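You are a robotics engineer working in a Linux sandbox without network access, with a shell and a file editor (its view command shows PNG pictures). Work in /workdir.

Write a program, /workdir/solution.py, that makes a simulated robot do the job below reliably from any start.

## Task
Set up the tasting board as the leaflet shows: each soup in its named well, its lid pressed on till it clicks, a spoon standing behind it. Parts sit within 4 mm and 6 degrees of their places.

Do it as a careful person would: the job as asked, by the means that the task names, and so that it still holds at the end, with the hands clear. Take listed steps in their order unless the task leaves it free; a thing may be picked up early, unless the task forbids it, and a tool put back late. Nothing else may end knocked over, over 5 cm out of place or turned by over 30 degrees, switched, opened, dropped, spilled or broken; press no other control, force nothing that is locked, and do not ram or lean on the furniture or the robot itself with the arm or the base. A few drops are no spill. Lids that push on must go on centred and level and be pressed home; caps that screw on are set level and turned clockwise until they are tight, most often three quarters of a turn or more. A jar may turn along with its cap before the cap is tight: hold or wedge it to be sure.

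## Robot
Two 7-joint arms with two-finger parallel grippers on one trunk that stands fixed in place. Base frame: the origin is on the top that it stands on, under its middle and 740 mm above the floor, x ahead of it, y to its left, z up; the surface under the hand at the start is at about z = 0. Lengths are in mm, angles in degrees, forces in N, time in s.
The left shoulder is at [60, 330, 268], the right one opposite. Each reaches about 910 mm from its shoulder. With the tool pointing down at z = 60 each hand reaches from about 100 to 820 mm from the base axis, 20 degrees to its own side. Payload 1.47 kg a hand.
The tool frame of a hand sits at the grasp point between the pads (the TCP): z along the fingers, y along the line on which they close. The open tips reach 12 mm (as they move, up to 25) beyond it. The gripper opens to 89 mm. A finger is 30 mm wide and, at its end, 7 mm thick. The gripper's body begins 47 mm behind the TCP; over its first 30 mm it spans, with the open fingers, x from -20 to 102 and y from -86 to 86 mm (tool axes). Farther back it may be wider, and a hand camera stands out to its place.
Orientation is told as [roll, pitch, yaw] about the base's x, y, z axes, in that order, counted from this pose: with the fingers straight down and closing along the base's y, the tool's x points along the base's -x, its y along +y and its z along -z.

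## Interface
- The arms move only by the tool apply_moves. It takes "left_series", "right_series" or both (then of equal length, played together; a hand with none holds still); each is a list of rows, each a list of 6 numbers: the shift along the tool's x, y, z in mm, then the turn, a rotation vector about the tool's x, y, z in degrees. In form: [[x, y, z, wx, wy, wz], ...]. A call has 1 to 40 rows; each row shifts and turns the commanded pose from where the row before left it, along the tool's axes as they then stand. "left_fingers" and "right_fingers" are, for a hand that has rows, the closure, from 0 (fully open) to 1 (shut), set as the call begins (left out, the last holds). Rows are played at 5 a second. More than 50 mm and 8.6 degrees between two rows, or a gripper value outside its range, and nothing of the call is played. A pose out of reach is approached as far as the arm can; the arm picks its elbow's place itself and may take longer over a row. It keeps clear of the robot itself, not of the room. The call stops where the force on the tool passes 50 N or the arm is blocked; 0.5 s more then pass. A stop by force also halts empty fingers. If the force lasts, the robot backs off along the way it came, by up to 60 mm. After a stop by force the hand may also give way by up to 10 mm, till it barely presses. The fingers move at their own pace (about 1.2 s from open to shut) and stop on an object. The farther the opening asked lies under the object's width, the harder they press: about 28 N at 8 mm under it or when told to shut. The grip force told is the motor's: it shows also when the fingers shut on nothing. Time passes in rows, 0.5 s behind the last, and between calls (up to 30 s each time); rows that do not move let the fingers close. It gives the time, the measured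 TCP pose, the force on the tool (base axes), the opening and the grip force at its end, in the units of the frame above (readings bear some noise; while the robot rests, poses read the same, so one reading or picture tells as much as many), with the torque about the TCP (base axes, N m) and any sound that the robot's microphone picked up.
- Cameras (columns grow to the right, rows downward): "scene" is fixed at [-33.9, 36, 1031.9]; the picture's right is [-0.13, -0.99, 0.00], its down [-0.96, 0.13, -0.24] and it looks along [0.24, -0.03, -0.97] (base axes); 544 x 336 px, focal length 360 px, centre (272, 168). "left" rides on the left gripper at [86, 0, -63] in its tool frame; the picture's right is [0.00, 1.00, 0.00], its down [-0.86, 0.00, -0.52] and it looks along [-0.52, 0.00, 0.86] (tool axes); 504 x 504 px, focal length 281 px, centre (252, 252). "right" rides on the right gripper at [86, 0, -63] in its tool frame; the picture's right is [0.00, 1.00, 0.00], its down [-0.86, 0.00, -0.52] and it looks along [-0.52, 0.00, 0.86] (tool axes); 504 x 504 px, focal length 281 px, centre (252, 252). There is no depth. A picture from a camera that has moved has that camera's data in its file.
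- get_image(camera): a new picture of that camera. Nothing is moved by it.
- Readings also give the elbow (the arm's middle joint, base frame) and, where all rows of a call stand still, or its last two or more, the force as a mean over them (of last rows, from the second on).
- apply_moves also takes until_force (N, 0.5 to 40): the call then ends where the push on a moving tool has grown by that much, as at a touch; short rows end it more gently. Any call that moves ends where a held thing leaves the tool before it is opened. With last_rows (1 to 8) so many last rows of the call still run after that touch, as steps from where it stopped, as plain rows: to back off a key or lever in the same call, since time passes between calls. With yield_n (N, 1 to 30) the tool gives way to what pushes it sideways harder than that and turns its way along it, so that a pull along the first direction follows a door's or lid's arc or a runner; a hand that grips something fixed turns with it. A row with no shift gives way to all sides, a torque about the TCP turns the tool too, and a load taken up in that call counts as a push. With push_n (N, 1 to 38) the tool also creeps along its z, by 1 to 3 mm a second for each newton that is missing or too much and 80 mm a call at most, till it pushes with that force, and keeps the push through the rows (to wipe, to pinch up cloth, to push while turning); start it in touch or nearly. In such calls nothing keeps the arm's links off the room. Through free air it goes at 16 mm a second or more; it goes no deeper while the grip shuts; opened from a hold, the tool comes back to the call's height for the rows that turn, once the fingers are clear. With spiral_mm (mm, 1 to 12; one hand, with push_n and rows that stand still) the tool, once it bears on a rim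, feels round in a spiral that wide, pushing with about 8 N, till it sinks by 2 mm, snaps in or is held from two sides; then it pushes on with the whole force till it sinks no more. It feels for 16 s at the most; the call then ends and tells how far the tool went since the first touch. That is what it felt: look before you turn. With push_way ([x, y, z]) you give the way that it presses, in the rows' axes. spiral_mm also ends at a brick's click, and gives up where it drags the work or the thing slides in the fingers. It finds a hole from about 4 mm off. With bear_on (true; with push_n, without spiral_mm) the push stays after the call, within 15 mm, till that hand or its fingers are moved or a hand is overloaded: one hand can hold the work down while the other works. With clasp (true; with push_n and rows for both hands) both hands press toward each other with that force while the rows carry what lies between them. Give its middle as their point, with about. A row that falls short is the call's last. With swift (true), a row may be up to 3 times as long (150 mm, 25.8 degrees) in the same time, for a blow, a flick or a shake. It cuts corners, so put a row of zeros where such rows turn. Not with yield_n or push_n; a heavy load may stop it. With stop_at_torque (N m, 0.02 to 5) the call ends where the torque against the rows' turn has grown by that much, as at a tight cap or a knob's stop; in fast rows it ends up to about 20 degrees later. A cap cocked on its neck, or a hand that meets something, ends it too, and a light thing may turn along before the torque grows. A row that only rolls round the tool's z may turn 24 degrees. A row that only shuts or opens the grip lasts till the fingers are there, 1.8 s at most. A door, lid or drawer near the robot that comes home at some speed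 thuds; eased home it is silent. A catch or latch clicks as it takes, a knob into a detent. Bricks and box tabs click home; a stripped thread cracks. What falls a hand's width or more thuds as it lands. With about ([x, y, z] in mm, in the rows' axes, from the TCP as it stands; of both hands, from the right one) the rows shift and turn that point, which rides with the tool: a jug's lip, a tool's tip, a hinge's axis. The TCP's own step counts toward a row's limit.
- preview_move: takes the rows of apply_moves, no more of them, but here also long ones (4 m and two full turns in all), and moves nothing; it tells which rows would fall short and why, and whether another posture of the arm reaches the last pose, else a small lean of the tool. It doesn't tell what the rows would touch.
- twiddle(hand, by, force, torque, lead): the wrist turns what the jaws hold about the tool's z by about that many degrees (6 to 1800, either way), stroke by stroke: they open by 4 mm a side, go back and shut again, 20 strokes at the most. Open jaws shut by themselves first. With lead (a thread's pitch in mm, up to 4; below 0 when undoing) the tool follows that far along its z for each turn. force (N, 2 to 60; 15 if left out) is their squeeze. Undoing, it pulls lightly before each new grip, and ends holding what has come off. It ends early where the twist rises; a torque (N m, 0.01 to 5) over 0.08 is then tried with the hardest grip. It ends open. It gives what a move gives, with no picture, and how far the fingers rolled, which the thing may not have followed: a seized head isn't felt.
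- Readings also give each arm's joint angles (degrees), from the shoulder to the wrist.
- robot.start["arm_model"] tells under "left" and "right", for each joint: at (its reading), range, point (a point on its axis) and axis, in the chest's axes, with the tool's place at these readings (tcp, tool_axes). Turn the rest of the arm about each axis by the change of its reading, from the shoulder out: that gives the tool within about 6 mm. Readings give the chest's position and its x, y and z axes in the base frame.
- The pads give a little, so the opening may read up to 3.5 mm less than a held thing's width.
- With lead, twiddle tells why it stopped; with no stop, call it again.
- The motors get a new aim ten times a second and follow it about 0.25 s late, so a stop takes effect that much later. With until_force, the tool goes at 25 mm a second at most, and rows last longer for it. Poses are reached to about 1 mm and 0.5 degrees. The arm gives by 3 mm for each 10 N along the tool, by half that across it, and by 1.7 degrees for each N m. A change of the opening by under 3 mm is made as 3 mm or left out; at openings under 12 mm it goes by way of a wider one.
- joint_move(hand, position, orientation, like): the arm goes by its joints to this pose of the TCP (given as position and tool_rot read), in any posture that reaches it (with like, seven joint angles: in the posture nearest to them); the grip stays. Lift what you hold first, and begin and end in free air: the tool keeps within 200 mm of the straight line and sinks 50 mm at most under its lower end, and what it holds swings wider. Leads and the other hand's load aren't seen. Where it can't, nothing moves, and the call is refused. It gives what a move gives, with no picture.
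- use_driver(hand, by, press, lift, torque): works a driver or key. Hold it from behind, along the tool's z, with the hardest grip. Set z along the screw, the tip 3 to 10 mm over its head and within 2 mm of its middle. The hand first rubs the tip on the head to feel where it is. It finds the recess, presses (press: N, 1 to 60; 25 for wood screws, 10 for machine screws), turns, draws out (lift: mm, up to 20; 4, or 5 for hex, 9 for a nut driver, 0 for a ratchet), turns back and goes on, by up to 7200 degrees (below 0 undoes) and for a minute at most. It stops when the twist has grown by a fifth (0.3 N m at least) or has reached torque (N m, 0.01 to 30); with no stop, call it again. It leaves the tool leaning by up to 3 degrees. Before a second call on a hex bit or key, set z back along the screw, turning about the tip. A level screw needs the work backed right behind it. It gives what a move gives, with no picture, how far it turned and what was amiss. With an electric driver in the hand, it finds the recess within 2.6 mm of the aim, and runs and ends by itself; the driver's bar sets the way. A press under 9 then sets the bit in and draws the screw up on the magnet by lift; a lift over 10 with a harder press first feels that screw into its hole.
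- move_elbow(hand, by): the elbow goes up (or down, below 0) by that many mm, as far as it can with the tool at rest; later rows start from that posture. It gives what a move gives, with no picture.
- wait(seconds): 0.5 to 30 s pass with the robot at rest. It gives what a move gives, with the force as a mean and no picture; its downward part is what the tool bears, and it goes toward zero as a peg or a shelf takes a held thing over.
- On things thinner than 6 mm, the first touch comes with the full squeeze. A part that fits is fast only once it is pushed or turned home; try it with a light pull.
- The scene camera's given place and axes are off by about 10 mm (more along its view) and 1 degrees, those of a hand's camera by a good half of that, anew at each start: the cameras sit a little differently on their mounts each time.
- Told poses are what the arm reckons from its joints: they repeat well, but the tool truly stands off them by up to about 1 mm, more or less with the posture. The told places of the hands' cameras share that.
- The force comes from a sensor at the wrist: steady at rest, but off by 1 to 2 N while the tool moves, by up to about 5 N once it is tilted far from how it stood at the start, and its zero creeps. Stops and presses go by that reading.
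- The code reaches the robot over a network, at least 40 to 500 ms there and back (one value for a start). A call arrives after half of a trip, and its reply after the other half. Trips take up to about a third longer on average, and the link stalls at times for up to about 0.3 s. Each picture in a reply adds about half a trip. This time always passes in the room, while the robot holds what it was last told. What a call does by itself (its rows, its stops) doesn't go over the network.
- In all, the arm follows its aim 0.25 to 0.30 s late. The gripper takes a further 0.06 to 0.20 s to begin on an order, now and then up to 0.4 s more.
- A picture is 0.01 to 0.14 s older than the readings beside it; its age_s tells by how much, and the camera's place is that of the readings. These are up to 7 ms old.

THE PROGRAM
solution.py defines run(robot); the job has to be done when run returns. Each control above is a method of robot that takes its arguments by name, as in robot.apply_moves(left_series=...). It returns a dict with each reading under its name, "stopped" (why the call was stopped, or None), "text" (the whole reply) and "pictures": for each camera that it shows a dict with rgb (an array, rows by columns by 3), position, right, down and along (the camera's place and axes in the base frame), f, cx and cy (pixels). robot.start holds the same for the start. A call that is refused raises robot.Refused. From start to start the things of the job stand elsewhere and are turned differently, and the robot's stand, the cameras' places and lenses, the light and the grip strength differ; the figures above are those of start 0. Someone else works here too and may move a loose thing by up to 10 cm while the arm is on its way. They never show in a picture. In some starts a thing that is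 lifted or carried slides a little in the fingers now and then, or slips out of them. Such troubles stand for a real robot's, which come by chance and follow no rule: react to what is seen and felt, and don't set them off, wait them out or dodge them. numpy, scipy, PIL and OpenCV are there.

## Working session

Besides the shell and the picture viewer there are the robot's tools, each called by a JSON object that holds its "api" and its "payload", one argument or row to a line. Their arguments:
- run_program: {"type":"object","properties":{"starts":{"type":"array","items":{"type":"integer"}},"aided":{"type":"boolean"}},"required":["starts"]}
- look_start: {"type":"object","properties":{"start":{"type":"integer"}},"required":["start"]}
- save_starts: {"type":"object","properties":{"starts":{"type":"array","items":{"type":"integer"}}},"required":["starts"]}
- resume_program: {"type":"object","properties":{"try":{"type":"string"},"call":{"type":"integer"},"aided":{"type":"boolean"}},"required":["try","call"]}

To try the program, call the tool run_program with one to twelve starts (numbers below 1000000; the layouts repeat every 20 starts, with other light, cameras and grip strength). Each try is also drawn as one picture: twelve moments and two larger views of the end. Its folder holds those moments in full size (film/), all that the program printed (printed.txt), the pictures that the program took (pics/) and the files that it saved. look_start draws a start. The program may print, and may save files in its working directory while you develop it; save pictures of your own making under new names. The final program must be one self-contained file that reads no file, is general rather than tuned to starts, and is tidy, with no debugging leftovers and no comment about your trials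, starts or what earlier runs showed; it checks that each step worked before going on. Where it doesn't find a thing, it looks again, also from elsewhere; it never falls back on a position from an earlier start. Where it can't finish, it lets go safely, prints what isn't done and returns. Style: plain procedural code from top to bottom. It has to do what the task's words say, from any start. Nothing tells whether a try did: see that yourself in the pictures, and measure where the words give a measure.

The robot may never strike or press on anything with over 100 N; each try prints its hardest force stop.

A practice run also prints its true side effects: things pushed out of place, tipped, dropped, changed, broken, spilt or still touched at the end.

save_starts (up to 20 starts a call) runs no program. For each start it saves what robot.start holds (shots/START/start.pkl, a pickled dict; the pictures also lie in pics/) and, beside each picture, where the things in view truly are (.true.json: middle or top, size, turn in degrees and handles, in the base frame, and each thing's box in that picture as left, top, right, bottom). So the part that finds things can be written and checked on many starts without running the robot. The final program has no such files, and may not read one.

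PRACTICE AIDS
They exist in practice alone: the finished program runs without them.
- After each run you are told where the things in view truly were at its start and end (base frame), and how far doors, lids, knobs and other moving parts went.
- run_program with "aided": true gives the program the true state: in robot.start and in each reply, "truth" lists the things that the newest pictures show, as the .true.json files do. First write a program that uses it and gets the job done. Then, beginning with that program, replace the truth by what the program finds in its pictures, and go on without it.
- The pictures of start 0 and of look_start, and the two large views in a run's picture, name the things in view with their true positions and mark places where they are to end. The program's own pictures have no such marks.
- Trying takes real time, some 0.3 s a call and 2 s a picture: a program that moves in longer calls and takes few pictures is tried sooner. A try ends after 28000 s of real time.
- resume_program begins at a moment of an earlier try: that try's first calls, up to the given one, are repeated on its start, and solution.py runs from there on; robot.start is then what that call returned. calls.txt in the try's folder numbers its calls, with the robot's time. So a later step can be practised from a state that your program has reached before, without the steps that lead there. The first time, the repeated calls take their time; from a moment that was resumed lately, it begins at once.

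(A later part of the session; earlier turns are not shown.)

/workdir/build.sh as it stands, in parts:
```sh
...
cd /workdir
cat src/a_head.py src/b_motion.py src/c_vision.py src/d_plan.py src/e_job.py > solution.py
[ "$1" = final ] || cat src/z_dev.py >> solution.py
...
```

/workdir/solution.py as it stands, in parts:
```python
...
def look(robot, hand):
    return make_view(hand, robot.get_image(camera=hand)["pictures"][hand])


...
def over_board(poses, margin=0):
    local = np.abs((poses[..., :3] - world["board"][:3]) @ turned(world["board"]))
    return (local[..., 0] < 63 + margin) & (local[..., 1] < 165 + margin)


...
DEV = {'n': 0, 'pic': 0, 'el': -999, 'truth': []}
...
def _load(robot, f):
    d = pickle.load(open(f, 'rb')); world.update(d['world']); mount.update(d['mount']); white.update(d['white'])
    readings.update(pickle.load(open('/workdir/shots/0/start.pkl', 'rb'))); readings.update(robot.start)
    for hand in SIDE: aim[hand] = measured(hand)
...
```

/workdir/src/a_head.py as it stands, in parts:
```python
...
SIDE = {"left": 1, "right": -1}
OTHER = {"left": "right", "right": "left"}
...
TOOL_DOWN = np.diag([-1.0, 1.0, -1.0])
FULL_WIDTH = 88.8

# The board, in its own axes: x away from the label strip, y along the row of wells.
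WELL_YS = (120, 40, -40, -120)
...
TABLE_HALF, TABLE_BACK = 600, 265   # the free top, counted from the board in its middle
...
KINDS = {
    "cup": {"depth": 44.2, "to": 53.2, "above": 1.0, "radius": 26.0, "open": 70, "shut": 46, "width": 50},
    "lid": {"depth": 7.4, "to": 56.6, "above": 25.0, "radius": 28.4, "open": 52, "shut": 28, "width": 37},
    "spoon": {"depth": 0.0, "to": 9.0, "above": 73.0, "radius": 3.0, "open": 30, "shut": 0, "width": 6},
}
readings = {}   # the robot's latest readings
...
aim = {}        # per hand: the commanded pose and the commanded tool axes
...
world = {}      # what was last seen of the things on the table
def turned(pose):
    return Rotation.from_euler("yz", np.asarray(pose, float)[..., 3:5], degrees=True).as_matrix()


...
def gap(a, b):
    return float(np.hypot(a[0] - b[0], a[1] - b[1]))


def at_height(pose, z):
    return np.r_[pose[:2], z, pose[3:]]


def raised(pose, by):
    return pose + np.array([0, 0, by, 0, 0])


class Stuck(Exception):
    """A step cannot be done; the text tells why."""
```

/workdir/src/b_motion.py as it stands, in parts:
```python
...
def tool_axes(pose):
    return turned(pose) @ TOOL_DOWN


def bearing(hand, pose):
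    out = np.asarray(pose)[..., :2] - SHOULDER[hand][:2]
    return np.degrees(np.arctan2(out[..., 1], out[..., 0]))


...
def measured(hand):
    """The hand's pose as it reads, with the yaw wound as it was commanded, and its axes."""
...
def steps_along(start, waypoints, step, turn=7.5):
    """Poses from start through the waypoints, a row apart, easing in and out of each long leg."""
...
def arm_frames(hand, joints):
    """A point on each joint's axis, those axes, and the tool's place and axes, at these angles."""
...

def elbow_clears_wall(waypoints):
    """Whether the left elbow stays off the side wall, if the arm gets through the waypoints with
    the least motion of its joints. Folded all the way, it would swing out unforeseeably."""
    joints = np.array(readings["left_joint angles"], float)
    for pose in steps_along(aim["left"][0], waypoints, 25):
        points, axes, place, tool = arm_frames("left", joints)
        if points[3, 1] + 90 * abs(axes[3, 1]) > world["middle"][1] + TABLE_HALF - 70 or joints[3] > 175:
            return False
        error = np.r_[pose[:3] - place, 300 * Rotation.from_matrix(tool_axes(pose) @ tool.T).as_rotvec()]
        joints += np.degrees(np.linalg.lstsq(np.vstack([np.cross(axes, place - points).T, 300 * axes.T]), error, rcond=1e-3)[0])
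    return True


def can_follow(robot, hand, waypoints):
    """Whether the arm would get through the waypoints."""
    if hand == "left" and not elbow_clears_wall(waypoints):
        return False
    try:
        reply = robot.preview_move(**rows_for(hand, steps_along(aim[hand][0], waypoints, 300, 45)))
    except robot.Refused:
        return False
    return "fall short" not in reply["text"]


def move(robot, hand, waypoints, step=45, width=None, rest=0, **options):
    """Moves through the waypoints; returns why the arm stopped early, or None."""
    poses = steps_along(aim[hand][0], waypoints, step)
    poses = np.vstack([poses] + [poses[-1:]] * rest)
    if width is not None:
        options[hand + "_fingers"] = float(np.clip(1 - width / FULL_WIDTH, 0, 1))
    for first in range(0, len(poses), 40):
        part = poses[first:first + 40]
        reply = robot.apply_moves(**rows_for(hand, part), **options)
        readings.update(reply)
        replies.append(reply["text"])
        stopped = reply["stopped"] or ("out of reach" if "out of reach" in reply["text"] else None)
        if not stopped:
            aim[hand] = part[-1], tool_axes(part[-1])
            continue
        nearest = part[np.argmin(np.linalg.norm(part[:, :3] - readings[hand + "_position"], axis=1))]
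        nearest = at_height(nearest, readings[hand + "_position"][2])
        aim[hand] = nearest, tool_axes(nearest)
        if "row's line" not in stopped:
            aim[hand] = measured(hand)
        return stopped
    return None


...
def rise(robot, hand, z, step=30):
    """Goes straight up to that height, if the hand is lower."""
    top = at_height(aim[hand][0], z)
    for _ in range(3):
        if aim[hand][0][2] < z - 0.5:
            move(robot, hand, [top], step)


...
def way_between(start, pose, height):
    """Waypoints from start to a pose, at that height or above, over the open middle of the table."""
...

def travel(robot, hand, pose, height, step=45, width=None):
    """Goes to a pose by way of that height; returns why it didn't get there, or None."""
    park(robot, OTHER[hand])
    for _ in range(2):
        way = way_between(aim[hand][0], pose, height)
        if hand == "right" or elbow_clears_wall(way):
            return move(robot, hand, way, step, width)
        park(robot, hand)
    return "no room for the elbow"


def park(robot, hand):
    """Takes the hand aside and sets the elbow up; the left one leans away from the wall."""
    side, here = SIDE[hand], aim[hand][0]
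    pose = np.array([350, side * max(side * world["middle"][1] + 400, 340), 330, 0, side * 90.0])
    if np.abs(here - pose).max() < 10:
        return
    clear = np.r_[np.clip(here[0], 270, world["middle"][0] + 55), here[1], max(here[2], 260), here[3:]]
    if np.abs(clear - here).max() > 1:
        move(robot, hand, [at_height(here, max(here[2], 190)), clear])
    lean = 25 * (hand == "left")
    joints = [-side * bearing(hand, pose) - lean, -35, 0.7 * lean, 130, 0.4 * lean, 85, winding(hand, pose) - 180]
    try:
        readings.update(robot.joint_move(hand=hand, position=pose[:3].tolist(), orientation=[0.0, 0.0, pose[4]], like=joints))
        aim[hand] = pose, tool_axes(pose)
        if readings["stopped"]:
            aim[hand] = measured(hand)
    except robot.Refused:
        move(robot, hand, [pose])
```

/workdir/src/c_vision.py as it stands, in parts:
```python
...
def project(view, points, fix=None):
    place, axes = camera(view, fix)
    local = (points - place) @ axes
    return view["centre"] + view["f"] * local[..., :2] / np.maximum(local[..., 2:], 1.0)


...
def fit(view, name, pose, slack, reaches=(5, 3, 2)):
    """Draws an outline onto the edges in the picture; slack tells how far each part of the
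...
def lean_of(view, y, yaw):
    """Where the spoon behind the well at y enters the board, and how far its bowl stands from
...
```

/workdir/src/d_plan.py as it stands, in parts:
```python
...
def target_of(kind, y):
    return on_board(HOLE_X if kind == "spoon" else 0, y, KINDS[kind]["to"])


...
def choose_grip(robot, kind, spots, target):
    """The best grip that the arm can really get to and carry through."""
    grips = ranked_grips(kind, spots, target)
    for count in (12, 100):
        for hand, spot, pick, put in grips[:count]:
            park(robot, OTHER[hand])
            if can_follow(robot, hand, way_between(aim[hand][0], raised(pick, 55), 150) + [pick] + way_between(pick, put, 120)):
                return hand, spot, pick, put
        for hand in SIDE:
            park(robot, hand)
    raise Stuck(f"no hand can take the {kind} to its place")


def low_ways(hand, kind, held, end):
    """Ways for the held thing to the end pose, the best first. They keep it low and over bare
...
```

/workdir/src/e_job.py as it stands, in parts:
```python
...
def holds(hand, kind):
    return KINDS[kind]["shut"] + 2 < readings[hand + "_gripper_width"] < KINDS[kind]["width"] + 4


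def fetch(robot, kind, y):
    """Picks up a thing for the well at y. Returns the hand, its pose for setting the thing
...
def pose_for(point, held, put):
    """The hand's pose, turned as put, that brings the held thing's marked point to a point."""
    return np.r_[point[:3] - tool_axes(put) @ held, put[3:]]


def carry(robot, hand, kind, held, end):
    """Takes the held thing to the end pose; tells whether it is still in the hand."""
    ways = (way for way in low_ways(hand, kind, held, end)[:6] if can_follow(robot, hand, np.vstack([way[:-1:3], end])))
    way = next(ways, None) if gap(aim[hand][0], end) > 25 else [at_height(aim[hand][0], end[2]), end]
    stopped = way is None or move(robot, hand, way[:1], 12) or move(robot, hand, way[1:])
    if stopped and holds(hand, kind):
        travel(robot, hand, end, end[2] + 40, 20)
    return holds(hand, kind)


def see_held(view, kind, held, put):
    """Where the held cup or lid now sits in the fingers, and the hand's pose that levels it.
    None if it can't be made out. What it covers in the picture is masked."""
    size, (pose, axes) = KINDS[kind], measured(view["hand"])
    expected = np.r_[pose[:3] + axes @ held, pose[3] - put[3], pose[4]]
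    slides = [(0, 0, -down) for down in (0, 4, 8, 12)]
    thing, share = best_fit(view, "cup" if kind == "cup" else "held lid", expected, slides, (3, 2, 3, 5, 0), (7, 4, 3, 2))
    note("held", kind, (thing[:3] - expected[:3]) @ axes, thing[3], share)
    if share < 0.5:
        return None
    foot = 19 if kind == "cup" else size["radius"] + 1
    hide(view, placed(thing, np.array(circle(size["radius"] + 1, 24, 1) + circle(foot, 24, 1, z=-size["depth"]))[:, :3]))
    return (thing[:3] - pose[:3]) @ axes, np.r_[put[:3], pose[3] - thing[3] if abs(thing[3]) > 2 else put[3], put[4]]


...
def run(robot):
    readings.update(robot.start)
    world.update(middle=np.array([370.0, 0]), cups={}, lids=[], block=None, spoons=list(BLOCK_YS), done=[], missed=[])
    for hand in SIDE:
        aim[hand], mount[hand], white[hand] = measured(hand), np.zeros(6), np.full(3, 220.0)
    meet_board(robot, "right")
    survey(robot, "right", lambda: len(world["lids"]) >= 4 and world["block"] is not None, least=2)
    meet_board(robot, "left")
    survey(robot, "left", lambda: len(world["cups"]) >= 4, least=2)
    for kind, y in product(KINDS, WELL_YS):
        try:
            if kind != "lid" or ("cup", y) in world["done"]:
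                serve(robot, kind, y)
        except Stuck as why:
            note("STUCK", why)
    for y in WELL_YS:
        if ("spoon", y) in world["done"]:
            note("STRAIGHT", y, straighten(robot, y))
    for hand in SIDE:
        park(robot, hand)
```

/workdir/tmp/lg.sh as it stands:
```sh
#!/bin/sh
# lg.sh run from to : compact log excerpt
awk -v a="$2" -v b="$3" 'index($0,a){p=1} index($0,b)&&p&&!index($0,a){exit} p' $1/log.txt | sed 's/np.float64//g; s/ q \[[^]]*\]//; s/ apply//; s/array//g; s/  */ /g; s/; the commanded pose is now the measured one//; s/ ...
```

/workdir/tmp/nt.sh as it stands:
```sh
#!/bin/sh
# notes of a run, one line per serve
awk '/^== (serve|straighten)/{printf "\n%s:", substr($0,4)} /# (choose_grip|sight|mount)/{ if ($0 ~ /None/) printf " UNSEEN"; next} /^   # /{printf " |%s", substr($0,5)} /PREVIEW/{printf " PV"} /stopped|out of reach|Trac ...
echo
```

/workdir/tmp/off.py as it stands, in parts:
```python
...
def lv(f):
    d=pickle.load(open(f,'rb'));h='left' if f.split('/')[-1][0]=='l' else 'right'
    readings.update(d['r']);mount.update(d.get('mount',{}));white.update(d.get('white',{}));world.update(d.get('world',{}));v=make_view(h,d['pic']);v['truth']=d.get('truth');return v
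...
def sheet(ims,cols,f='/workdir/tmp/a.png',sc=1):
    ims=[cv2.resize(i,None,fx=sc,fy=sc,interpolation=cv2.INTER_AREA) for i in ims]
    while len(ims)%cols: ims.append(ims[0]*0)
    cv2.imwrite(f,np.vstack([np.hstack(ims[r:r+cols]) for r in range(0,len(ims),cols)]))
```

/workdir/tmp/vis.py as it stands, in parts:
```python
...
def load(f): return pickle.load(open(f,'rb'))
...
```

{"api": "run_program", "payload": {
  "starts": [10,17,13,6,15,0],
  "aided": true
}}

```text
start 10: the program ran to its end; ended at 498 s after 322 calls; force stops 0; side effects: none; picture: runs/016_start10/film.png
truly, at the start (base frame, mm): tomato soup sample middle [162.0, 59.0, 23.0], turned -99.0 degrees; split pea soup sample middle [366.0, 377.0, 23.0], turned 85.0 degrees; corn soup sample middle [130.0, 207.0, 23.0], turned -89.0 degrees; black bean soup sample middle [223.0, 299.0, 23.0], turned -40.0 degrees; tasting spoon middle [492.0, -234.0, 52.0], turned -80.0 degrees; tasting spoon middle [499.0, -277.0, 52.0], turned -80.0 degrees; tasting spoon middle [506.0, -321.0, 52.0], turned -80.0 degrees; tasting spoon middle [514.0, -364.0, 52.0], turned -80.0 degrees; dome lid middle [238.0, -239.0, 9.0], turned 112.0 degrees; dome lid middle [169.0, -329.0, 9.0], turned 103.0 degrees; dome lid middle [392.0, -260.0, 9.0], turned 77.0 degrees; dome lid middle [303.0, -373.0, 9.0], turned 58.0 degrees; leaflet middle [600.0, 21.0, 133.0], turned -88.0 degrees; tasting board middle [369.0, -8.0, 12.0], turned -90.0 degrees; napkin carton middle [683.0, 292.0, 58.0], turned -92.0 degrees; spoon block middle [503.0, -299.0, 11.0], turned -80.0 degrees
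truly, at the end (base frame, mm): tomato soup sample middle [368.0, 113.0, 32.0], turned -99.0 degrees; split pea soup sample middle [369.0, 33.0, 32.0], turned 85.0 degrees; corn soup sample middle [369.0, -47.0, 32.0], turned -90.0 degrees; black bean soup sample middle [368.0, -127.0, 32.0], turned -55.0 degrees; tasting spoon middle [418.0, 113.0, 55.0], turned -89.0 degrees; tasting spoon middle [418.0, 33.0, 55.0], turned -89.0 degrees; tasting spoon middle [417.0, -46.0, 55.0], turned -89.0 degrees; tasting spoon middle [418.0, -125.0, 55.0], turned -89.0 degrees; dome lid middle [369.0, -47.0, 57.0], turned 141.0 degrees; dome lid middle [368.0, -127.0, 57.0], turned -178.0 degrees; dome lid middle [369.0, 33.0, 57.0], turned 78.0 degrees; dome lid middle [368.0, 113.0, 57.0], turned 57.0 degrees; spoon block middle [503.0, -299.0, 11.0], turned -80.0 degrees; napkin carton middle [677.0, 412.0, 58.0], turned -92.0 degrees; spoon carton middle [677.0, -428.0, 58.0], turned -89.0 degrees; napkin carton middle [677.0, 352.0, 58.0], turned -88.0 degrees
elbow 411 done 12

start 17: the program ran to its end; ended at 456 s after 326 calls; force stops 0; side effects: none; picture: runs/016_start17/film.png
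truly, at the start (base frame, mm): tomato soup sample middle [238.0, -45.0, 23.0], turned 85.0 degrees; split pea soup sample middle [411.0, 242.0, 23.0], turned 90.0 degrees; corn soup sample middle [178.0, 95.0, 23.0], turned 55.0 degrees; black bean soup sample middle [130.0, 224.0, 23.0], turned -91.0 degrees; tasting spoon middle [439.0, -267.0, 52.0], turned -86.0 degrees; tasting spoon middle [443.0, -311.0, 52.0], turned -86.0 degrees; tasting spoon middle [446.0, -355.0, 52.0], turned -86.0 degrees; tasting spoon middle [450.0, -399.0, 52.0], turned -86.0 degrees; dome lid middle [191.0, -242.0, 9.0], turned 89.0 degrees; dome lid middle [204.0, -349.0, 9.0], turned 126.0 degrees; dome lid middle [254.0, -142.0, 9.0], turned 101.0 degrees; dome lid middle [348.0, -302.0, 9.0], turned 87.0 degrees; leaflet middle [598.0, -11.0, 133.0], turned -90.0 degrees; tasting board middle [369.0, -8.0, 12.0], turned -90.0 degrees; spoon block middle [445.0, -333.0, 11.0], turned -86.0 degrees; napkin carton middle [683.0, 292.0, 58.0], turned -92.0 degrees
truly, at the end (base frame, mm): tomato soup sample middle [368.0, 113.0, 32.0], turned 116.0 degrees; split pea soup sample middle [368.0, 33.0, 32.0], turned 91.0 degrees; corn soup sample middle [369.0, -47.0, 32.0], turned 55.0 degrees; black bean soup sample middle [369.0, -127.0, 32.0], turned -89.0 degrees; tasting spoon middle [418.0, -127.0, 55.0], turned -93.0 degrees; dome lid middle [369.0, -47.0, 57.0], turned 88.0 degrees; dome lid middle [369.0, -127.0, 57.0], turned -173.0 degrees; dome lid middle [368.0, 113.0, 57.0], turned 25.0 degrees; dome lid middle [368.0, 33.0, 57.0], turned 41.0 degrees; spoon block middle [445.0, -333.0, 11.0], turned -86.0 degrees; spoon carton middle [677.0, -428.0, 58.0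], turned -89.0 degrees; napkin carton middle [677.0, 412.0, 58.0], turned -92.0 degrees; spoon carton middle [677.0, -368.0, 58.0], turned -91.0 degrees; napkin carton middle [677.0, 352.0, 58.0], turned -88.0 degrees; napkin carton middle [683.0, 472.0, 58.0], turned -88.0 degrees; spoon carton middle [683.0, -488.0, 58.0], turned -91.0 degrees
elbow 387 done 12

start 13: the program ran to its end; ended at 519 s after 312 calls; force stops 0; side effects: none; picture: runs/016_start13/film.png
truly, at the start (base frame, mm): tomato soup sample middle [261.0, 197.0, 23.0], turned 114.0 degrees; split pea soup sample middle [425.0, 493.0, 23.0], turned 21.0 degrees; corn soup sample middle [294.0, 441.0, 23.0], turned -63.0 degrees; tasting spoon middle [471.0, -29.0, 52.0], turned -89.0 degrees; tasting spoon middle [472.0, -73.0, 52.0], turned -89.0 degrees; tasting spoon middle [473.0, -117.0, 52.0], turned -89.0 degrees; tasting spoon middle [473.0, -161.0, 52.0], turned -89.0 degrees; dome lid middle [186.0, 47.0, 9.0], turned 89.0 degrees; dome lid middle [242.0, -156.0, 9.0], turned 92.0 degrees; dome lid middle [295.0, -33.0, 9.0], turned 120.0 degrees; dome lid middle [385.0, -87.0, 9.0], turned 94.0 degrees; leaflet middle [654.0, 187.0, 133.0], turned -84.0 degrees; tasting board middle [419.0, 192.0, 12.0], turned -90.0 degrees; spoon block middle [472.0, -95.0, 11.0], turned -89.0 degrees; napkin carton middle [733.0, 492.0, 58.0], turned -92.0 degrees; napkin carton middle [727.0, 552.0, 58.0], turned -88.0 degrees
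truly, at the end (base frame, mm): tomato soup sample middle [418.0, 312.0, 32.0], turned 116.0 degrees; split pea soup sample middle [419.0, 233.0, 32.0], turned 20.0 degrees; corn soup sample middle [418.0, 153.0, 32.0], turned -64.0 degrees; tasting spoon middle [469.0, 234.0, 55.0], turned -90.0 degrees; tasting spoon middle [468.0, 152.0, 55.0], turned -90.0 degrees; tasting spoon middle [467.0, 72.0, 55.0], turned -103.0 degrees; tasting spoon middle [501.0, 246.0, 3.0], turned -165.0 degrees; dome lid middle [419.0, 233.0, 57.0], turned 89.0 degrees; dome lid middle [418.0, 153.0, 57.0], turned 90.0 degrees; dome lid middle [418.0, 312.0, 57.0], turned 119.0 degrees; dome lid middle [385.0, -87.0, 9.0], turned 94.0 degrees; spoon block middle [472.0, -95.0, 11.0], turned -89.0 degrees
elbow 251 done 9

start 6: the program ran to its end; ended at 547 s after 312 calls; force stops 0; side effects: none; picture: runs/016_start6/film.png
truly, at the start (base frame, mm): tomato soup sample middle [446.0, 307.0, 23.0], turned -106.0 degrees; corn soup sample middle [310.0, 271.0, 23.0], turned 78.0 degrees; black bean soup sample middle [523.0, 197.0, 23.0], turned -88.0 degrees; tasting spoon middle [529.0, -161.0, 52.0], turned -91.0 degrees; tasting spoon middle [529.0, -205.0, 52.0], turned -91.0 degrees; tasting spoon middle [528.0, -249.0, 52.0], turned -91.0 degrees; tasting spoon middle [527.0, -293.0, 52.0], turned -91.0 degrees; dome lid middle [244.0, -130.0, 9.0], turned 73.0 degrees; dome lid middle [188.0, -242.0, 9.0], turned -94.0 degrees; dome lid middle [393.0, -125.0, 9.0], turned 69.0 degrees; dome lid middle [365.0, -217.0, 9.0], turned 65.0 degrees; spoon block middle [528.0, -227.0, 11.0], turned -91.0 degrees; tasting board middle [419.0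, 92.0, 12.0], turned -90.0 degrees; leaflet middle [674.0, 87.0, 133.0], turned -93.0 degrees; spoon carton middle [733.0, -208.0, 58.0], turned -88.0 degrees; spoon carton middle [727.0, -268.0, 58.0], turned -92.0 degrees
truly, at the end (base frame, mm): tomato soup sample middle [418.0, 213.0, 32.0], turned -44.0 degrees; split pea soup sample middle [419.0, 133.0, 32.0], turned 126.0 degrees; corn soup sample middle [419.0, 53.0, 32.0], turned 79.0 degrees; black bean soup sample middle [419.0, -27.0, 32.0], turned -133.0 degrees; tasting spoon middle [467.0, 215.0, 55.0], turned -89.0 degrees; tasting spoon middle [469.0, 133.0, 55.0], turned -90.0 degrees; tasting spoon middle [468.0, 53.0, 55.0], turned -90.0 degrees; tasting spoon middle [469.0, -26.0, 55.0], turned -90.0 degrees; dome lid middle [418.0, 213.0, 57.0], turned 73.0 degrees; dome lid middle [419.0, -27.0, 57.0], turned -94.0 degrees; dome lid middle [419.0, 53.0, 57.0], turned 68.0 degrees; dome lid middle [419.0, 133.0, 57.0], turned 65.0 degrees; spoon block middle [528.0, -227.0, 11.0], turned -91.0 degrees
elbow 361 done 12

start 15: the program ran to its end; ended at 460 s after 310 calls; force stops 0; side effects: none; picture: runs/016_start15/film.png
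truly, at the start (base frame, mm): tomato soup sample middle [207.0, 201.0, 23.0], turned 150.0 degrees; split pea soup sample middle [391.0, 155.0, 23.0], turned 166.0 degrees; corn soup sample middle [382.0, 270.0, 23.0], turned -105.0 degrees; black bean soup sample middle [176.0, -48.0, 23.0], turned 65.0 degrees; tasting spoon middle [459.0, -330.0, 52.0], turned -93.0 degrees; tasting spoon middle [457.0, -374.0, 52.0], turned -93.0 degrees; tasting spoon middle [455.0, -418.0, 52.0], turned -93.0 degrees; tasting spoon middle [453.0, -462.0, 52.0], turned -93.0 degrees; dome lid middle [184.0, -271.0, 9.0], turned 69.0 degrees; dome lid middle [270.0, -270.0, 9.0], turned 94.0 degrees; dome lid middle [353.0, -302.0, 9.0], turned 92.0 degrees; dome lid middle [315.0, -429.0, 9.0], turned 111.0 degrees; spoon block middle [456.0, -396.0, 11.0], turned -93.0 degrees; leaflet middle [619.0, -55.0, 133.0], turned -94.0 degrees; spoon carton middle [677.0, -478.0, 58.0], turned -89.0 degrees; spoon carton middle [677.0, -418.0, 58.0], turned -91.0 degrees
truly, at the end (base frame, mm): tomato soup sample middle [368.0, 63.0, 32.0], turned 150.0 degrees; split pea soup sample middle [369.0, -17.0, 32.0], turned 167.0 degrees; corn soup sample middle [369.0, -97.0, 32.0], turned -104.0 degrees; black bean soup sample middle [369.0, -177.0, 32.0], turned 64.0 degrees; tasting spoon middle [418.0, 63.0, 55.0], turned -90.0 degrees; dome lid middle [369.0, -177.0, 57.0], turned 114.0 degrees; dome lid middle [369.0, -97.0, 57.0], turned 138.0 degrees; dome lid middle [369.0, -17.0, 57.0], turned 77.0 degrees; dome lid middle [368.0, 63.0, 57.0], turned 110.0 degrees; spoon block middle [456.0, -396.0, 11.0], turned -93.0 degrees; napkin carton middle [677.0, 362.0,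 58.0], turned -92.0 degrees; spoon carton middle [677.0, -478.0, 58.0], turned -89.0 degrees; spoon carton middle [677.0, -418.0, 58.0], turned -91.0 degrees; napkin carton middle [677.0, 302.0, 58.0], turned -88.0 degrees; napkin carton middle [683.0, 422.0, 58.0], turned -88.0 degrees; spoon carton middle [683.0, -538.0, 58.0], turned -91.0 degrees
elbow 397 done 12

start 0: the program ran to its end; ended at 555 s after 348 calls; force stops 0; side effects: none; picture: runs/016_start0/film.png
truly, at the start (base frame, mm): tomato soup sample middle [446.0, 288.0, 23.0], turned 51.0 degrees; split pea soup sample middle [230.0, 331.0, 23.0], turned 7.0 degrees; corn soup sample middle [131.0, 73.0, 23.0], turned -131.0 degrees; black bean soup sample middle [147.0, 239.0, 23.0], turned 91.0 degrees; tasting spoon middle [403.0, -268.0, 52.0], turned -96.0 degrees; tasting spoon middle [398.0, -312.0, 52.0], turned -96.0 degrees; tasting spoon middle [394.0, -356.0, 52.0], turned -96.0 degrees; tasting spoon middle [389.0, -399.0, 52.0], turned -96.0 degrees; dome lid middle [164.0, -241.0, 9.0], turned 83.0 degrees; dome lid middle [213.0, -355.0, 9.0], turned 88.0 degrees; dome lid middle [263.0, -228.0, 9.0], turned 61.0 degrees; dome lid middle [299.0, -376.0, 9.0], turned 91.0 degrees; leaflet middle [553.0, 10.0, 133.0], turned -96.0 degrees; spoon block middle [396.0, -334.0, 11.0], turned -96.0 degrees; tasting board middle [319.0, -8.0, 12.0], turned -90.0 degrees; spoon carton middle [633.0, -308.0, 58.0], turned -88.0 degrees
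truly, at the end (base frame, mm): tomato soup sample middle [318.0, 113.0, 32.0], turned 51.0 degrees; split pea soup sample middle [319.0, 33.0, 32.0], turned -22.0 degrees; corn soup sample middle [318.0, -47.0, 32.0], turned 169.0 degrees; black bean soup sample middle [318.0, -127.0, 32.0], turned 91.0 degrees; tasting spoon middle [368.0, 113.0, 55.0], turned -89.0 degrees; tasting spoon middle [369.0, 35.0, 55.0], turned -90.0 degrees; tasting spoon middle [368.0, -45.0, 55.0], turned -90.0 degrees; tasting spoon middle [366.0, -129.0, 55.0], turned -90.0 degrees; dome lid middle [318.0, -47.0, 57.0], turned 114.0 degrees; dome lid middle [318.0, -127.0, 57.0], turned 162.0 degrees; dome lid middle [318.0, 113.0, 57.0], turned 62.0 degrees; dome lid middle [319.0, 33.0, 57.0], turned 151.0 degrees; spoon block middle [396.0, -334.0, 11.0], turned -96.0 degrees; napkin carton middle [627.0, 412.0, 58.0], turned -92.0 degrees; spoon carton middle [627.0, -428.0, 58.0], turned -89.0 degrees; napkin carton middle [627.0, 352.0, 58.0], turned -88.0 degrees
elbow 393 done 12
```

```bash
cd /workdir && for s in 10 17 6 15 0; do echo "### $s"; sh tmp/nt.sh runs/016_start$s 400 | grep -E 'straighten|!!|DROP|STUCK|UNSEEN' | sed 's/STRAIGHT//; s/lean//g'; done; echo "### 13";  sh tmp/nt.sh runs/016_start13 500
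```

```text
### 10
serve cup 120: UNSEEN | held cup [0.7 -0.3 -0.5] 0.12 0.71 | mark [0.4 -0.6 0.3] 1.0 | seat [0.2 -0.5 1.2 0.2 -0.3] | cup [-0.4 0.2 0.6] 0.86
straighten 120: |  [-0.5 0.3] [-0.2 0.3] ['T0'] |  120 True
straighten 40: |  [-0.7 0.3] [-0.3 0.4] ['T0'] |  40 True
straighten -40: |  [-1.4 0.9] [-2. 2.5] ['T2'] |  -40 True
straighten -120: |  [-1.6 0.6] [0.5 5.5] ['T4'] |  [-1.6 1. ] [-0.5 -3.2] ['T2'] |  -120 True
### 17
straighten 120: |  [-0.9 -0.5] [1.7 3. ] ['T3'] |  120 True
straighten 40: |  [-0.2 -0.7] [0.5 0.1] ['T0'] |  40 True
straighten -40: |  [1.2 -0.2] [-1.8 2.4] ['T2'] |  -40 True
straighten -120: |  [2.5 -1.5] [-6.5 8.1] ['T8'] |  [2.4 -1. ] [-5.5 0.4] ['T7'] |  [2. -0.6] [0.9 -0.1] ['T0'] |  -120 True
### 6
straighten 120: |  [0.7 3.3] [-1.9 2.5] ['T2'] |  120 True
straighten 40: |  [1.2 2.7] [-0.1 0.3] ['T0'] |  40 True
straighten -40: |  [0.4 2.8] [-0. -0.2] ['T0'] |  -40 True
straighten -120: |  [0.6 2.8] [-0. 1.8] ['T1'] |  -120 True
### 15
straighten 120: |  [-1.7 1.4] [-0.7 0.2] ['T0'] |  120 True
straighten 40: |  [-1.1 1.6] [-1. -0.3] ['T0'] |  40 True
straighten -40: |  [-0.9 1.5] [-1.2 3.4] ['T3'] |  -40 True
straighten -120: |  [0.6 1.3] [0.8 -0.1] ['T0'] |  -120 True
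### 0
serve lid 40: !!242.9 ["right hand out of reach, approached as far as the arm can: row 5 (row 5: the arm would meet the robot' | held lid [1.3 -1.1 -0.1] -3.35 0.64 | mark [1.5 -1.5 1.3] 0.91 | seat [0.9 0.5 1.2 -0. 0.2] | lid [-0.4 1.1 -1.] 0.92 | touch [0.5 0.6 24.6 0. 0.2] SNAP (left)
serve lid -40: !!285.5 ["right hand out of reach, approached as far as the arm can: row 1 (row 1: the arm would meet the robot' PV PV PV PV PV | held lid [-0.7 0.8 1.7] 0.06 0.8 | mark [0.5 -0.6 1.2] 0.9 | seat [0.3 0.1 1.9 0.2 0.2] | lid [0.1 -0.6 -0.7] 0.69 | touch [0.4 0.9 24.7 -0. 0.2] SNAP (left)
straighten 120: |  [0.4 -1. ] [0.1 0.2] ['T0'] |  120 True
straighten 40: |  [1. -0.4] [0.1 2.8] ['T3'] |  40 True
straighten -40: |  [0.6 -0.5] [0.2 3.5] ['T3'] |  -40 True
straighten -120: |  [0.7 -0.7] [6. 5.2] ['T6'] |  [0.9 -2.1] [6.1 -2.3] ['T5'] |  [0.7 -1.8] [-3.3 -2.5] ['T3'] |  -120 True
### 13

serve cup 120: | held cup [0.7 0.4 0.4] 0.29 0.82 | mark [-0.3 -0.1 -0.4] 0.95 | seat [1. 0.1 1.6 -0. -0.2] | cup [-0. 0. 0.9] 0.81
serve cup 40: | held cup [0.8 0.8 -0.6] 0.51 0.74 | mark [-0. -0.1 0.5] 0.95 | seat [0.4 -0.1 1.1 -0.1 0. ] | cup [-0.1 0.2 0.3] 0.78
serve cup -40: | held cup [0.5 0.9 -0.5] 0.26 0.71 | mark [0.1 0.5 0.2] 1.0 | seat [0.7 -0.9 0.7 0.1 -0.1] | cup [0.6 -0. 0.8] 0.8
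serve cup -120: !!164.5 ['heard: thud', 'stopped in row 7 (left hand): the held thing left the tool; the commanded pose is now t HEARD | DROP cup [] | STUCK no cup can be found
serve lid 120: | held lid [-0.4 0.1 3.1] 0.08 0.84 | mark [-0.8 -0.3 0.1] 0.86 | seat [0.6 0.3 -2. -0.1 0. ] | lid [0.6 0.1 -0.4] 0.88 | touch [0.3 0.1 25.2 -0.1 0. ] SNAP
serve lid 40: | held lid [-0.2 -0.3 1.6] -0.13 0.86 | mark [1.1 0.9 0.3] 0.97 | seat [-0.8 -0.3 -0.9 0.1 -0.1] | lid [0.3 -0. 0.1] 0.94 | touch [-0.4 -0.1 25.1 0.1 -0.1] SNAP (left)
serve lid -40: | held lid [0.2 0.4 2.1] 0.14 0.79 | mark [2.1 1.4 0.5] 1.0 | seat [-0. -0.1 -1.8 -0.2 0.1] | lid [0.3 -0.3 -0.3] 0.92 | touch [0. 0.6 25.3 -0.2 0.1] SNAP (left)
serve spoon 120: (left) | DROP spoon [('tomato soup sample', [418.0, 312.0, 32.0], 0, 116.0), ('split pea soup sample', [419.0, 233.0, 32.0], 0, 20.0), ('tasting spoon', [501.0, 246.0, 3.0], 90, -165.0), ('dome lid', [419.0, 233.0, 57.0], 0, 89.0), ('dome lid', [418.0, 312.0, 57.0], 0, 119.0), ('tasting board', [419.0, 192.0, 12.0], 0, -90.0)]
serve spoon 40: | mark [2.1 0.6 0.] 1.0 | tip [-2. 0. 0.7] 1.0 hole [9.5 1.2] 1.0 | seat [0.1 0.2 -13.9 0.3 -0.3]
serve spoon -40: | mark [2.3 0.5 0.] 1.0 | tip [-1.8 0.1 0.3] 1.0 hole [8.7 2.1] 1.0 | seat [-0.4 -0.1 -14.1 -0. -0.2]
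serve spoon -120: | mark [2.4 0.6 0.] 1.0 | tip [-1.6 0.1 0.1] 1.0 hole [8.4 1.5] 1.0 | seat [0.3 0. -14.5 -0. -0.3]
straighten 40: | lean [2.5 1.6] [-0.4 -2.8] ['T3'] | STRAIGHT 40 True
straighten -40: | lean [2.3 1.1] [0.9 -0.3] ['T0'] | STRAIGHT -40 True
straighten -120: | lean [0.3 1. ] [2.1 -0.1] ['T2'] | STRAIGHT -120 True
```

```bash
cd /workdir && sh tmp/lg.sh runs/016_start13 "== serve spoon -120" "== straighten 40" 250 | sed 's/ F \[[^]]*\]//' | cut -c1-200 | tail -22;  sh tmp/lg.sh runs/016_start13 "== serve cup -120" "== survey" 250 | sed 's/ F \[[^]]*\]//' | cut -c1-230 | tail -14; grep -h "black d" runs/016_start13/log.txt | tail -2 | cut -c1-200
```

```text
287 r {'until_force': 4} [473.4, -117.0, 78.4] [-0.1, 0.1, -89.3] w 30.0 t 480.4 
288 r {'right': 1.0} [473.2, -117.1, 78.1] [-0.1, 0.1, -89.3] w 6.0 t 482.1 
== deliver right spoon -120
290 r [473.2, -117.1, 104.5] [-0.1, 0.1, -89.3] w 6.0 t 484.3 
291 r [467.6, 70.7, 119.6] [-0.1, 0.0, -90.3] w 6.0 t 488.7 
292 r PIC spoon d[0.4, 0.3, -26.6] z[47.0, 139.0] yaw-90.0 tilt1
 # mark [2.4 0.6 0. 0. 0. ] 1.0
== set_spoon right -120
293 r [462.0, 71.9, 107.1] [-0.1, 0.0, -90.3] w 6.0 t 490.3 
294 r {'until_force': 2.5} [460.3, 72.2, 97.5] [-0.1, 0.0, -90.3] w 6.0 t 491.6 
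295 r {'until_force': 2.5} [460.7, 72.6, 95.3] [-0.1, 0.0, -90.3] w 6.0 t 493.1 ['TOUCH']
296 r PIC spoon d[-0.7, 0.4, -26.3] z[23.0, 114.0] yaw-90.0 tilt1
 # tip [-1.6 0.1 0.1] 1.0 hole [8.4 1.5] 1.0
297 r [470.3, 74.1, 99.3] [-0.1, 0.0, -90.3] w 6.0 t 495.3 
298 r {'until_force': 2.5} [468.9, 73.4, 96.4] [-0.1, 0.0, -90.3] w 6.0 t 496.4 
299 r {'until_force': 2.5} [468.6, 74.6, 87.2] [-0.1, 0.0, -90.3] w 6.0 t 497.5 
300 r {'until_force': 2.5} [469.3, 74.1, 80.8] [-0.2, 0.0, -90.3] w 6.0 t 499.6 ['TOUCH']
 # seat [ 0.3 0. -14.5 -0. -0.3]
301 r {'right': 0.9} [469.4, 74.3, 80.8] [-0.1, 0.0, -90.3] w 8.1 t 501.5 
302 r {'right': 0.71} [469.4, 74.3, 80.8] [-0.1, 0.0, -90.3] w 26.1 t 502.9 
303 r [469.1, 73.6, 137.7] [-0.1, 0.0, -90.3] w 26.1 t 504.4 
304 r PIC spoon d[-2.1, -1.6, -82.7] z[9.0, 101.0] yaw-103.0 tilt2
91 l {'until_force': 4} [166.9, 270.5, 45.5] [0.2, -24.1, 119.7] w 70.5 t 154.3 
92 l {'left': 0.48} [166.9, 270.5, 45.7] [0.2, -24.1, 119.7] w 50.4 t 155.9 
== deliver left cup -120
93 l [270.4, 271.1, 259.7] [0.2, -24.1, 119.7] w 50.4 t 159.5 
94 l joint [349.8, 587.5, 330.4] [-0.1, -0.2, 90.2] w 50.4 t 162.5 
95 l [362.6, 486.5, 290.0] [0.0, -4.9, 84.3] w 45.3 t 164.5 ['heard: thud', 'stopped in row 7 (left hand): the held thing left the tool']
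96 l PIC 
97 l {'left': 0.21} [362.4, 486.4, 290.0] [-0.1, -4.8, 84.3] w 69.9 t 166.3 
98 l [362.5, 486.5, 340.4] [-0.2, -4.8, 84.3] w 69.9 t 167.8 
99 l PIC 
100 l {'left': 0.0} [362.5, 486.4, 340.3] [-0.1, -4.8, 84.3] w 88.8 t 169.6 
101 l PIC 
 # DROP cup []
== fetch cup -120
87 l PIC black d[-0.6, -0.1, -77.2] z[0.0, 45.0] yaw29.0 tilt0
89 l PIC black d[0.8, 0.7, -58.1] z[0.0, 45.0] yaw29.0 tilt0
```

```bash
cd /workdir && grep -B7 -A4 'out of reach' runs/016_start0/log.txt | sed 's/np.float64//g; s/ apply//; s/array//g; s/  */ /g; s/_fingers//; s/ F \[[^]]*\]//' | cut -c1-330; grep -c 'out of reach' runs/01[56]_*/log.txt
```

```text
134 r PIC lid d[1.7, 0.8, -59.6] z[0.0, 18.0] yaw91.0 tilt0
 # sight lid 40 -> [ 299.9 -376.4 7.6 0. 0. ] cpu 0.21
135 r {'until_force': 4} [299.1, -377.3, 43.7] [-0.2, -6.0, 30.1] w 52.4 q [-172, 26, 148, 177, -24, 23, 150] t 234.9 
136 r {'until_force': 4} [299.0, -377.3, 33.4] [-0.2, -6.0, 30.2] w 52.4 q [-173, 22, 150, 178, -20, 19, 147] t 236.2 
137 r {'right': 0.68} [299.5, -377.7, 34.6] [-0.2, -6.1, 30.1] w 36.4 q [-173, 22, 150, 178, -20, 19, 147] t 238.7 
== deliver right lid 40
139 r [298.7, -377.3, 64.8] [-0.2, -6.1, 30.1] w 36.4 q [-171, 34, 146, 176, -26, 32, 152] t 241.2 
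140 r [289.3, -425.5, 65.4] [-0.2, -6.3, 37.2] w 36.4 q [-176, 34, 138, 174, -30, 34, 135] t 242.9 ["right hand out of reach, approached as far as the arm can: row 5 (row 5: the arm would meet the robot's body; short by 16.0 mm and 2.0 degrees)"]
141 r [316.9, 31.8, 119.3] [0.3, -6.1, 90.1] w 36.4 q [-96, -2, 150, 136, 8, 38, 137] t 250.9 
142 r PIC split d[1.1, 1.2, -87.3] z[9.0, 54.0] yaw-23.0 tilt0 | lid d[0.1, 1.2, -25.3] z[84.0, 103.0] yaw151.0 tilt0
 # held lid [ 1.3 -1.1 -0.1] -3.35 0.64
 # mark [ 1.5 -1.5 1.3 0. 0. ] 0.91
--
160 r {'right': 0.41} [215.9, -352.2, 88.5] [-0.2, -18.2, -150.3] w 51.7 q [-121, 70, 118, 169, -53, 93, 18] t 279.1 
161 r PIC lid d[-2.9, -2.8, -79.5] z[0.0, 18.0] yaw88.0 tilt0
 # sight lid -40 -> [ 212.7 -355.8 7.7 0. 0. ] cpu 0.19
162 r [216.4, -353.0, 68.8] [-0.2, -18.1, -150.3] w 51.7 q [-111, 96, 106, 168, -67, 114, 30] t 281.8 
163 r PIC lid d[-3.4, -2.0, -59.8] z[0.0, 18.0] yaw88.0 tilt0
 # sight lid -40 -> [ 212.7 -355.8 7.7 0. 0. ] cpu 0.19
164 r {'until_force': 4} [216.5, -353.7, 43.5] [-0.2, -18.1, -150.3] w 51.7 q [-109, 118, 96, 168, -79, 134, 34] t 284.5 
165 r {'until_force': 4} [216.5, -353.7, 43.7] [-0.2, -18.0, -150.3] w 51.7 q [-109, 118, 96, 168, -79, 134, 34] t 285.5 ["right hand out of reach, approached as far as the arm can: row 1 (row 1: the arm would meet the robot's body; short by 4.0 mm and 0.0 degrees)"]
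166 r {'right': 0.41} [216.5, -353.7, 43.7] [-0.2, -18.0, -150.3] w 51.7 q [-109, 118, 96, 168, -79, 134, 34] t 286.4 
167 r [215.9, -353.7, 91.2] [-0.1, -17.9, -150.3] w 51.7 q [-106, 104, 110, 166, -63, 124, 35] t 288.0 
== fetch lid -40
168 r PREVIEW right hand would fall short: row 6 (row 6: the arm would meet the robot's body; short by 7.0 mm and 0.0 degrees; another posture of the arm reaches th
runs/015_start10/log.txt:2
runs/015_start13/log.txt:0
runs/015_start17/log.txt:0
runs/015_start3/log.txt:0
runs/015_start6/log.txt:0
runs/015_start9/log.txt:0
runs/016_start0/log.txt:2
runs/016_start10/log.txt:0
runs/016_start13/log.txt:0
runs/016_start15/log.txt:0
runs/016_start17/log.txt:0
runs/016_start6/log.txt:0
```

```bash
cd /workdir && cat > tmp/y1.py <<'E'
import sys;sys.path.insert(0,'tmp')
from off import *
ims=[]
for run in sorted(glob.glob('runs/016_*')):
    for f in sorted(glob.glob(run+'/[lr]*.pkl')):
        d=pickle.load(open(f,'rb'))
        if not d['tag'] or d['tag'][0]!='straighten': continue
        v=lv(f);y=d['tag'][1];aim.clear();yaw=measured(v['hand'])[0][4]
        foot,lean=lean_of(v,y,yaw)
        up=np.r_[foot[:2]+turned(foot)[:2,:2]@lean,85,-90,yaw]
        b,sh=fit(v,'bowl',up,(4,4,0,0,15),(5,3,2))
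        t=[t for t in d['truth'] if t['name']=='tasting spoon' and gap(t['centre'],foot)<20][0]
        print(f[5:],y,lean,'yaw',round(b[4]-yaw,1),round(sh,2),'true',t['yaw']+90,t['tilt'])
        if '13' in run or '17' in run:
            c=project(v,up[:3]).astype(int);im=v['rgb'].astype(np.uint8)[c[1]-70:c[1]+70,c[0]-50:c[0]+50,::-1];ims.append(cv2.resize(im,None,fx=2.5,fy=2.5,interpolation=cv2.INTER_CUBIC)[::-1,::-1])
sheet(ims,5)
E
python3 tmp/y1.py
```

```text
016_start0/r322.pkl 120 [0.14 0.18] yaw 1.2 0.96 true 1.0 0
016_start0/r324.pkl 40 [0.09 2.81] yaw -1.6 1.0 true 0.0 3
016_start0/r326.pkl -40 [0.19 3.5 ] yaw -1.9 1.0 true 0.0 3
016_start0/r328.pkl -120 [5.96 5.22] yaw -0.2 0.74 true 1.0 6
016_start0/r337.pkl -120 [ 6.08 -2.32] yaw -0.1 0.78 true 0.0 5
016_start0/r346.pkl -120 [-3.33 -2.45] yaw 1.1 0.7 true 0.0 3
016_start10/r305.pkl 120 [-0.16  0.32] yaw 0.6 1.0 true 1.0 0
016_start10/r307.pkl 40 [-0.28  0.41] yaw 0.3 1.0 true 1.0 0
016_start10/r309.pkl -40 [-1.97  2.49] yaw -1.7 0.93 true 1.0 2
016_start10/r311.pkl -120 [0.5  5.45] yaw -8.6 0.74 true 1.0 4
016_start10/r320.pkl -120 [-0.55 -3.21] yaw -0.4 0.78 true 1.0 2
016_start13/r306.pkl 40 [-0.41 -2.82] yaw 5.8 0.74 true 0.0 3
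016_start13/r308.pkl -40 [ 0.91 -0.28] yaw -0.4 0.7 true 0.0 0
016_start13/r310.pkl -120 [ 1.78 -0.21] yaw -14.1 1.0 true -13.0 2
016_start15/r302.pkl 120 [-0.74  0.18] yaw 0.6 1.0 true 0.0 0
016_start15/r304.pkl 40 [-1.04 -0.3 ] yaw 0.7 1.0 true 0.0 0
016_start15/r306.pkl -40 [-1.22  3.41] yaw -2.2 1.0 true 0.0 3
016_start15/r308.pkl -120 [ 0.75 -0.16] yaw -4.8 0.78 true 0.0 0
016_start17/r300.pkl 120 [1.64 3.05] yaw -1.3 1.0 true -1.0 3
016_start17/r302.pkl 40 [0.54 0.12] yaw -0.2 1.0 true -1.0 0
016_start17/r304.pkl -40 [-1.82  2.42] yaw -0.6 0.93 true -1.0 2
016_start17/r306.pkl -120 [-6.52  7.99] yaw 3.4 0.67 true -1.0 8
016_start17/r315.pkl -120 [-5.47  0.39] yaw 1.8 0.44 true -3.0 7
016_start17/r324.pkl -120 [ 0.92 -0.11] yaw -3.0 0.74 true -3.0 0
016_start6/r304.pkl 120 [-1.88  2.48] yaw -0.1 0.96 true 1.0 2
016_start6/r306.pkl 40 [-0.05  0.27] yaw 0.1 1.0 true 0.0 0
016_start6/r308.pkl -40 [-0.   -0.17] yaw 0.2 1.0 true 0.0 0
016_start6/r310.pkl -120 [-0.03  1.78] yaw -0.9 1.0 true 0.0 1
```

```bash
cd /workdir && cat > tmp/ed.py <<'E'
def sub(p,a,b):
    p='/workdir/src/'+p; s=open(p).read(); assert s.count(a)==1,(p,a,s.count(a)); open(p,'w').write(s.replace(a,b))
def between(p,a,b,new):
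    p='/workdir/src/'+p; s=open(p).read(); i=s.index(a); j=s.index(b,i) if b else len(s); open(p,'w').write(s[:i]+new+s[j:])
E
python3 - <<'E'
import sys;sys.path.insert(0,'tmp')
from ed import *
between('b_motion.py','def elbow_clears_wall','    try:\n        reply = robot.preview','''def strain(hand, waypoints):
    """Follows the arm through the waypoints as it goes with the least motion of its joints. Gives
    WALL if the elbow would near the side wall, CRAMPED if it would swing far or a joint near its end."""
    joints, worst = np.array(readings[hand + "_joint angles"], float), EASY
    for pose in steps_along(aim[hand][0], waypoints, 25):
        points, axes, place, tool = arm_frames(hand, joints)
        if points[3, 1] + 90 * abs(axes[3, 1]) > world["middle"][1] + TABLE_HALF - 70:
            return WALL
        if abs(axes[3, 2]) > 0.72 or joints[3] > 174 or np.abs(joints[[0, 2, 4]]).max() > 150:
            worst = CRAMPED
        error = np.r_[pose[:3] - place, 300 * Rotation.from_matrix(tool_axes(pose) @ tool.T).as_rotvec()]
        joints += np.degrees(np.linalg.lstsq(np.vstack([np.cross(axes, place - points).T, 300 * axes.T]), error, rcond=1e-3)[0])
    return worst


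def can_follow(robot, hand, waypoints, allowed=CRAMPED):
    """Whether the arm would get through the waypoints with no more than that strain."""
    if strain(hand, waypoints) > allowed:
        return False
''')
between('b_motion.py','def travel','def park','''def travel(robot, hand, pose, height, step=45, width=None):
    """Takes an empty hand to a pose by way of that height; returns why it didn't get there, or None."""
    park(robot, OTHER[hand])
    if strain(hand, way_between(aim[hand][0], pose, height)) == WALL:
        park(robot, hand)
    way = way_between(aim[hand][0], pose, height)
    return "no room for the elbow" if strain(hand, way) == WALL else move(robot, hand, way, step, width)


''')
sub('a_head.py','FULL_WIDTH = 88.8\n','FULL_WIDTH = 88.8\nEASY, CRAMPED, WALL = range(3)\n')
between('d_plan.py','    for count in (12, 100):','    raise Stuck(f"no hand can','''    for count, allowed in ((8, EASY), (40, EASY), (100, CRAMPED)):
        for hand, spot, pick, put in grips[:count]:
            park(robot, OTHER[hand])
            way = way_between(aim[hand][0], raised(pick, 55), 150) + [pick] + way_between(pick, put, 120)
            if can_follow(robot, hand, way, allowed):
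                return hand, spot, pick, put
        for hand in SIDE:
            park(robot, hand)
''')
between('e_job.py','def carry','def see_held','''def carry(robot, hand, kind, held, end):
    """Takes the held thing to the end pose; tells whether it is still in the hand."""
    for _ in range(3):
        here = aim[hand][0]
        if gap(here, end) < 25:
            way = [at_height(here, end[2]), end]
        else:
            ways = (way for way in low_ways(hand, kind, held, end)[:8] if can_follow(robot, hand, np.vstack([way[:-1:3], end])))
            way = next(ways, way_between(here, end, 150))
        if not (move(robot, hand, way[:1], 12) or move(robot, hand, way[1:] if len(way) > 1 else way)) or not holds(hand, kind):
            break
    return holds(hand, kind)


''')
E
cat > tmp/x2.py <<'E'


# ---- experiment: drop things on purpose and take pictures
def _exp(robot):
    import glob, json
    cfg = json.load(open('/workdir/tmp/x2.json'))
    _load(robot, cfg['pkl'])
    rng = np.random.default_rng(cfg['seed'])
    kind = cfg['kind']
    for y in WELL_YS:
        fetched = fetch(robot, kind, y) or fetch(robot, kind, y)
        if not fetched: continue
        hand, put, held = fetched
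        end = pose_for(raised(target_of(kind, y), 38), held, put)
        way = low_ways(hand, kind, held, end)[0]
        near = np.flatnonzero(over_board(way, 25))[0]
        cut = rng.integers(near - 2, len(way) - 1)
        move(robot, hand, way[:1], 12); move(robot, hand, way[1:cut])
        move(robot, hand, way[cut:cut + 4], width=KINDS[kind]['width'] + 6)
        here = aim[hand][0]
        rise(robot, hand, 200)
        DEV['tag'] = ('fallen', kind, y)
        for wound in (100, 190):
            pose = np.r_[here[:2], 200, 0, bearing(hand, here) + SIDE[hand] * wound]
            travel(robot, hand, pose, 200, width=FULL_WIDTH)
            look(robot, hand)
        print(kind, y, here[:3].round(), [(t['centre'], t['tilt']) for t in DEV['truth'] if gap(t['centre'], here) < 90 and {'cup': 'soup', 'lid': 'lid', 'spoon': 'tasting spoon'}[kind] in t['name']])
_run = _exp
E
cat > tmp/res.py <<'E'
# res.py run "marker" : call number just before the marker and the last picture pickle before it
import sys,re,json
run,mark=sys.argv[1:3];n=0;pk=None
L=open(run+'/log.txt').read().split('\n')
i=[k for k,l in enumerate(L) if l.startswith(mark)][0]
for l in L[:i]:
    m=re.match(r'(\d+) ([lr]) (\w+)',l)
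    if m: n=int(m[1])
for l in L[i:]:
    m=re.match(r'(\d+) ([lr]) PIC',l)
    if m: pk=f'/workdir/{run}/{m[2]}{int(m[1]):03d}.pkl';break
cfg=dict(pkl=pk,**eval('dict(%s)'%(sys.argv[3] if len(sys.argv)>3 else '')))
json.dump(cfg,open('/workdir/tmp/x2.json','w'));print(n,cfg)
E
./build.sh; cat tmp/x2.py >> solution.py; python3 tmp/res.py runs/016_start10 "== serve lid 120" "kind='lid',seed=1"; head -3 runs/016_start10/calls.txt
```

```text
1122 solution.py
104 {'pkl': '/workdir/runs/016_start10/r109.pkl', 'kind': 'lid', 'seed': 1}
1 1.9 s apply_moves
2 3.5 s joint_move
3 6.2 s apply_moves
```

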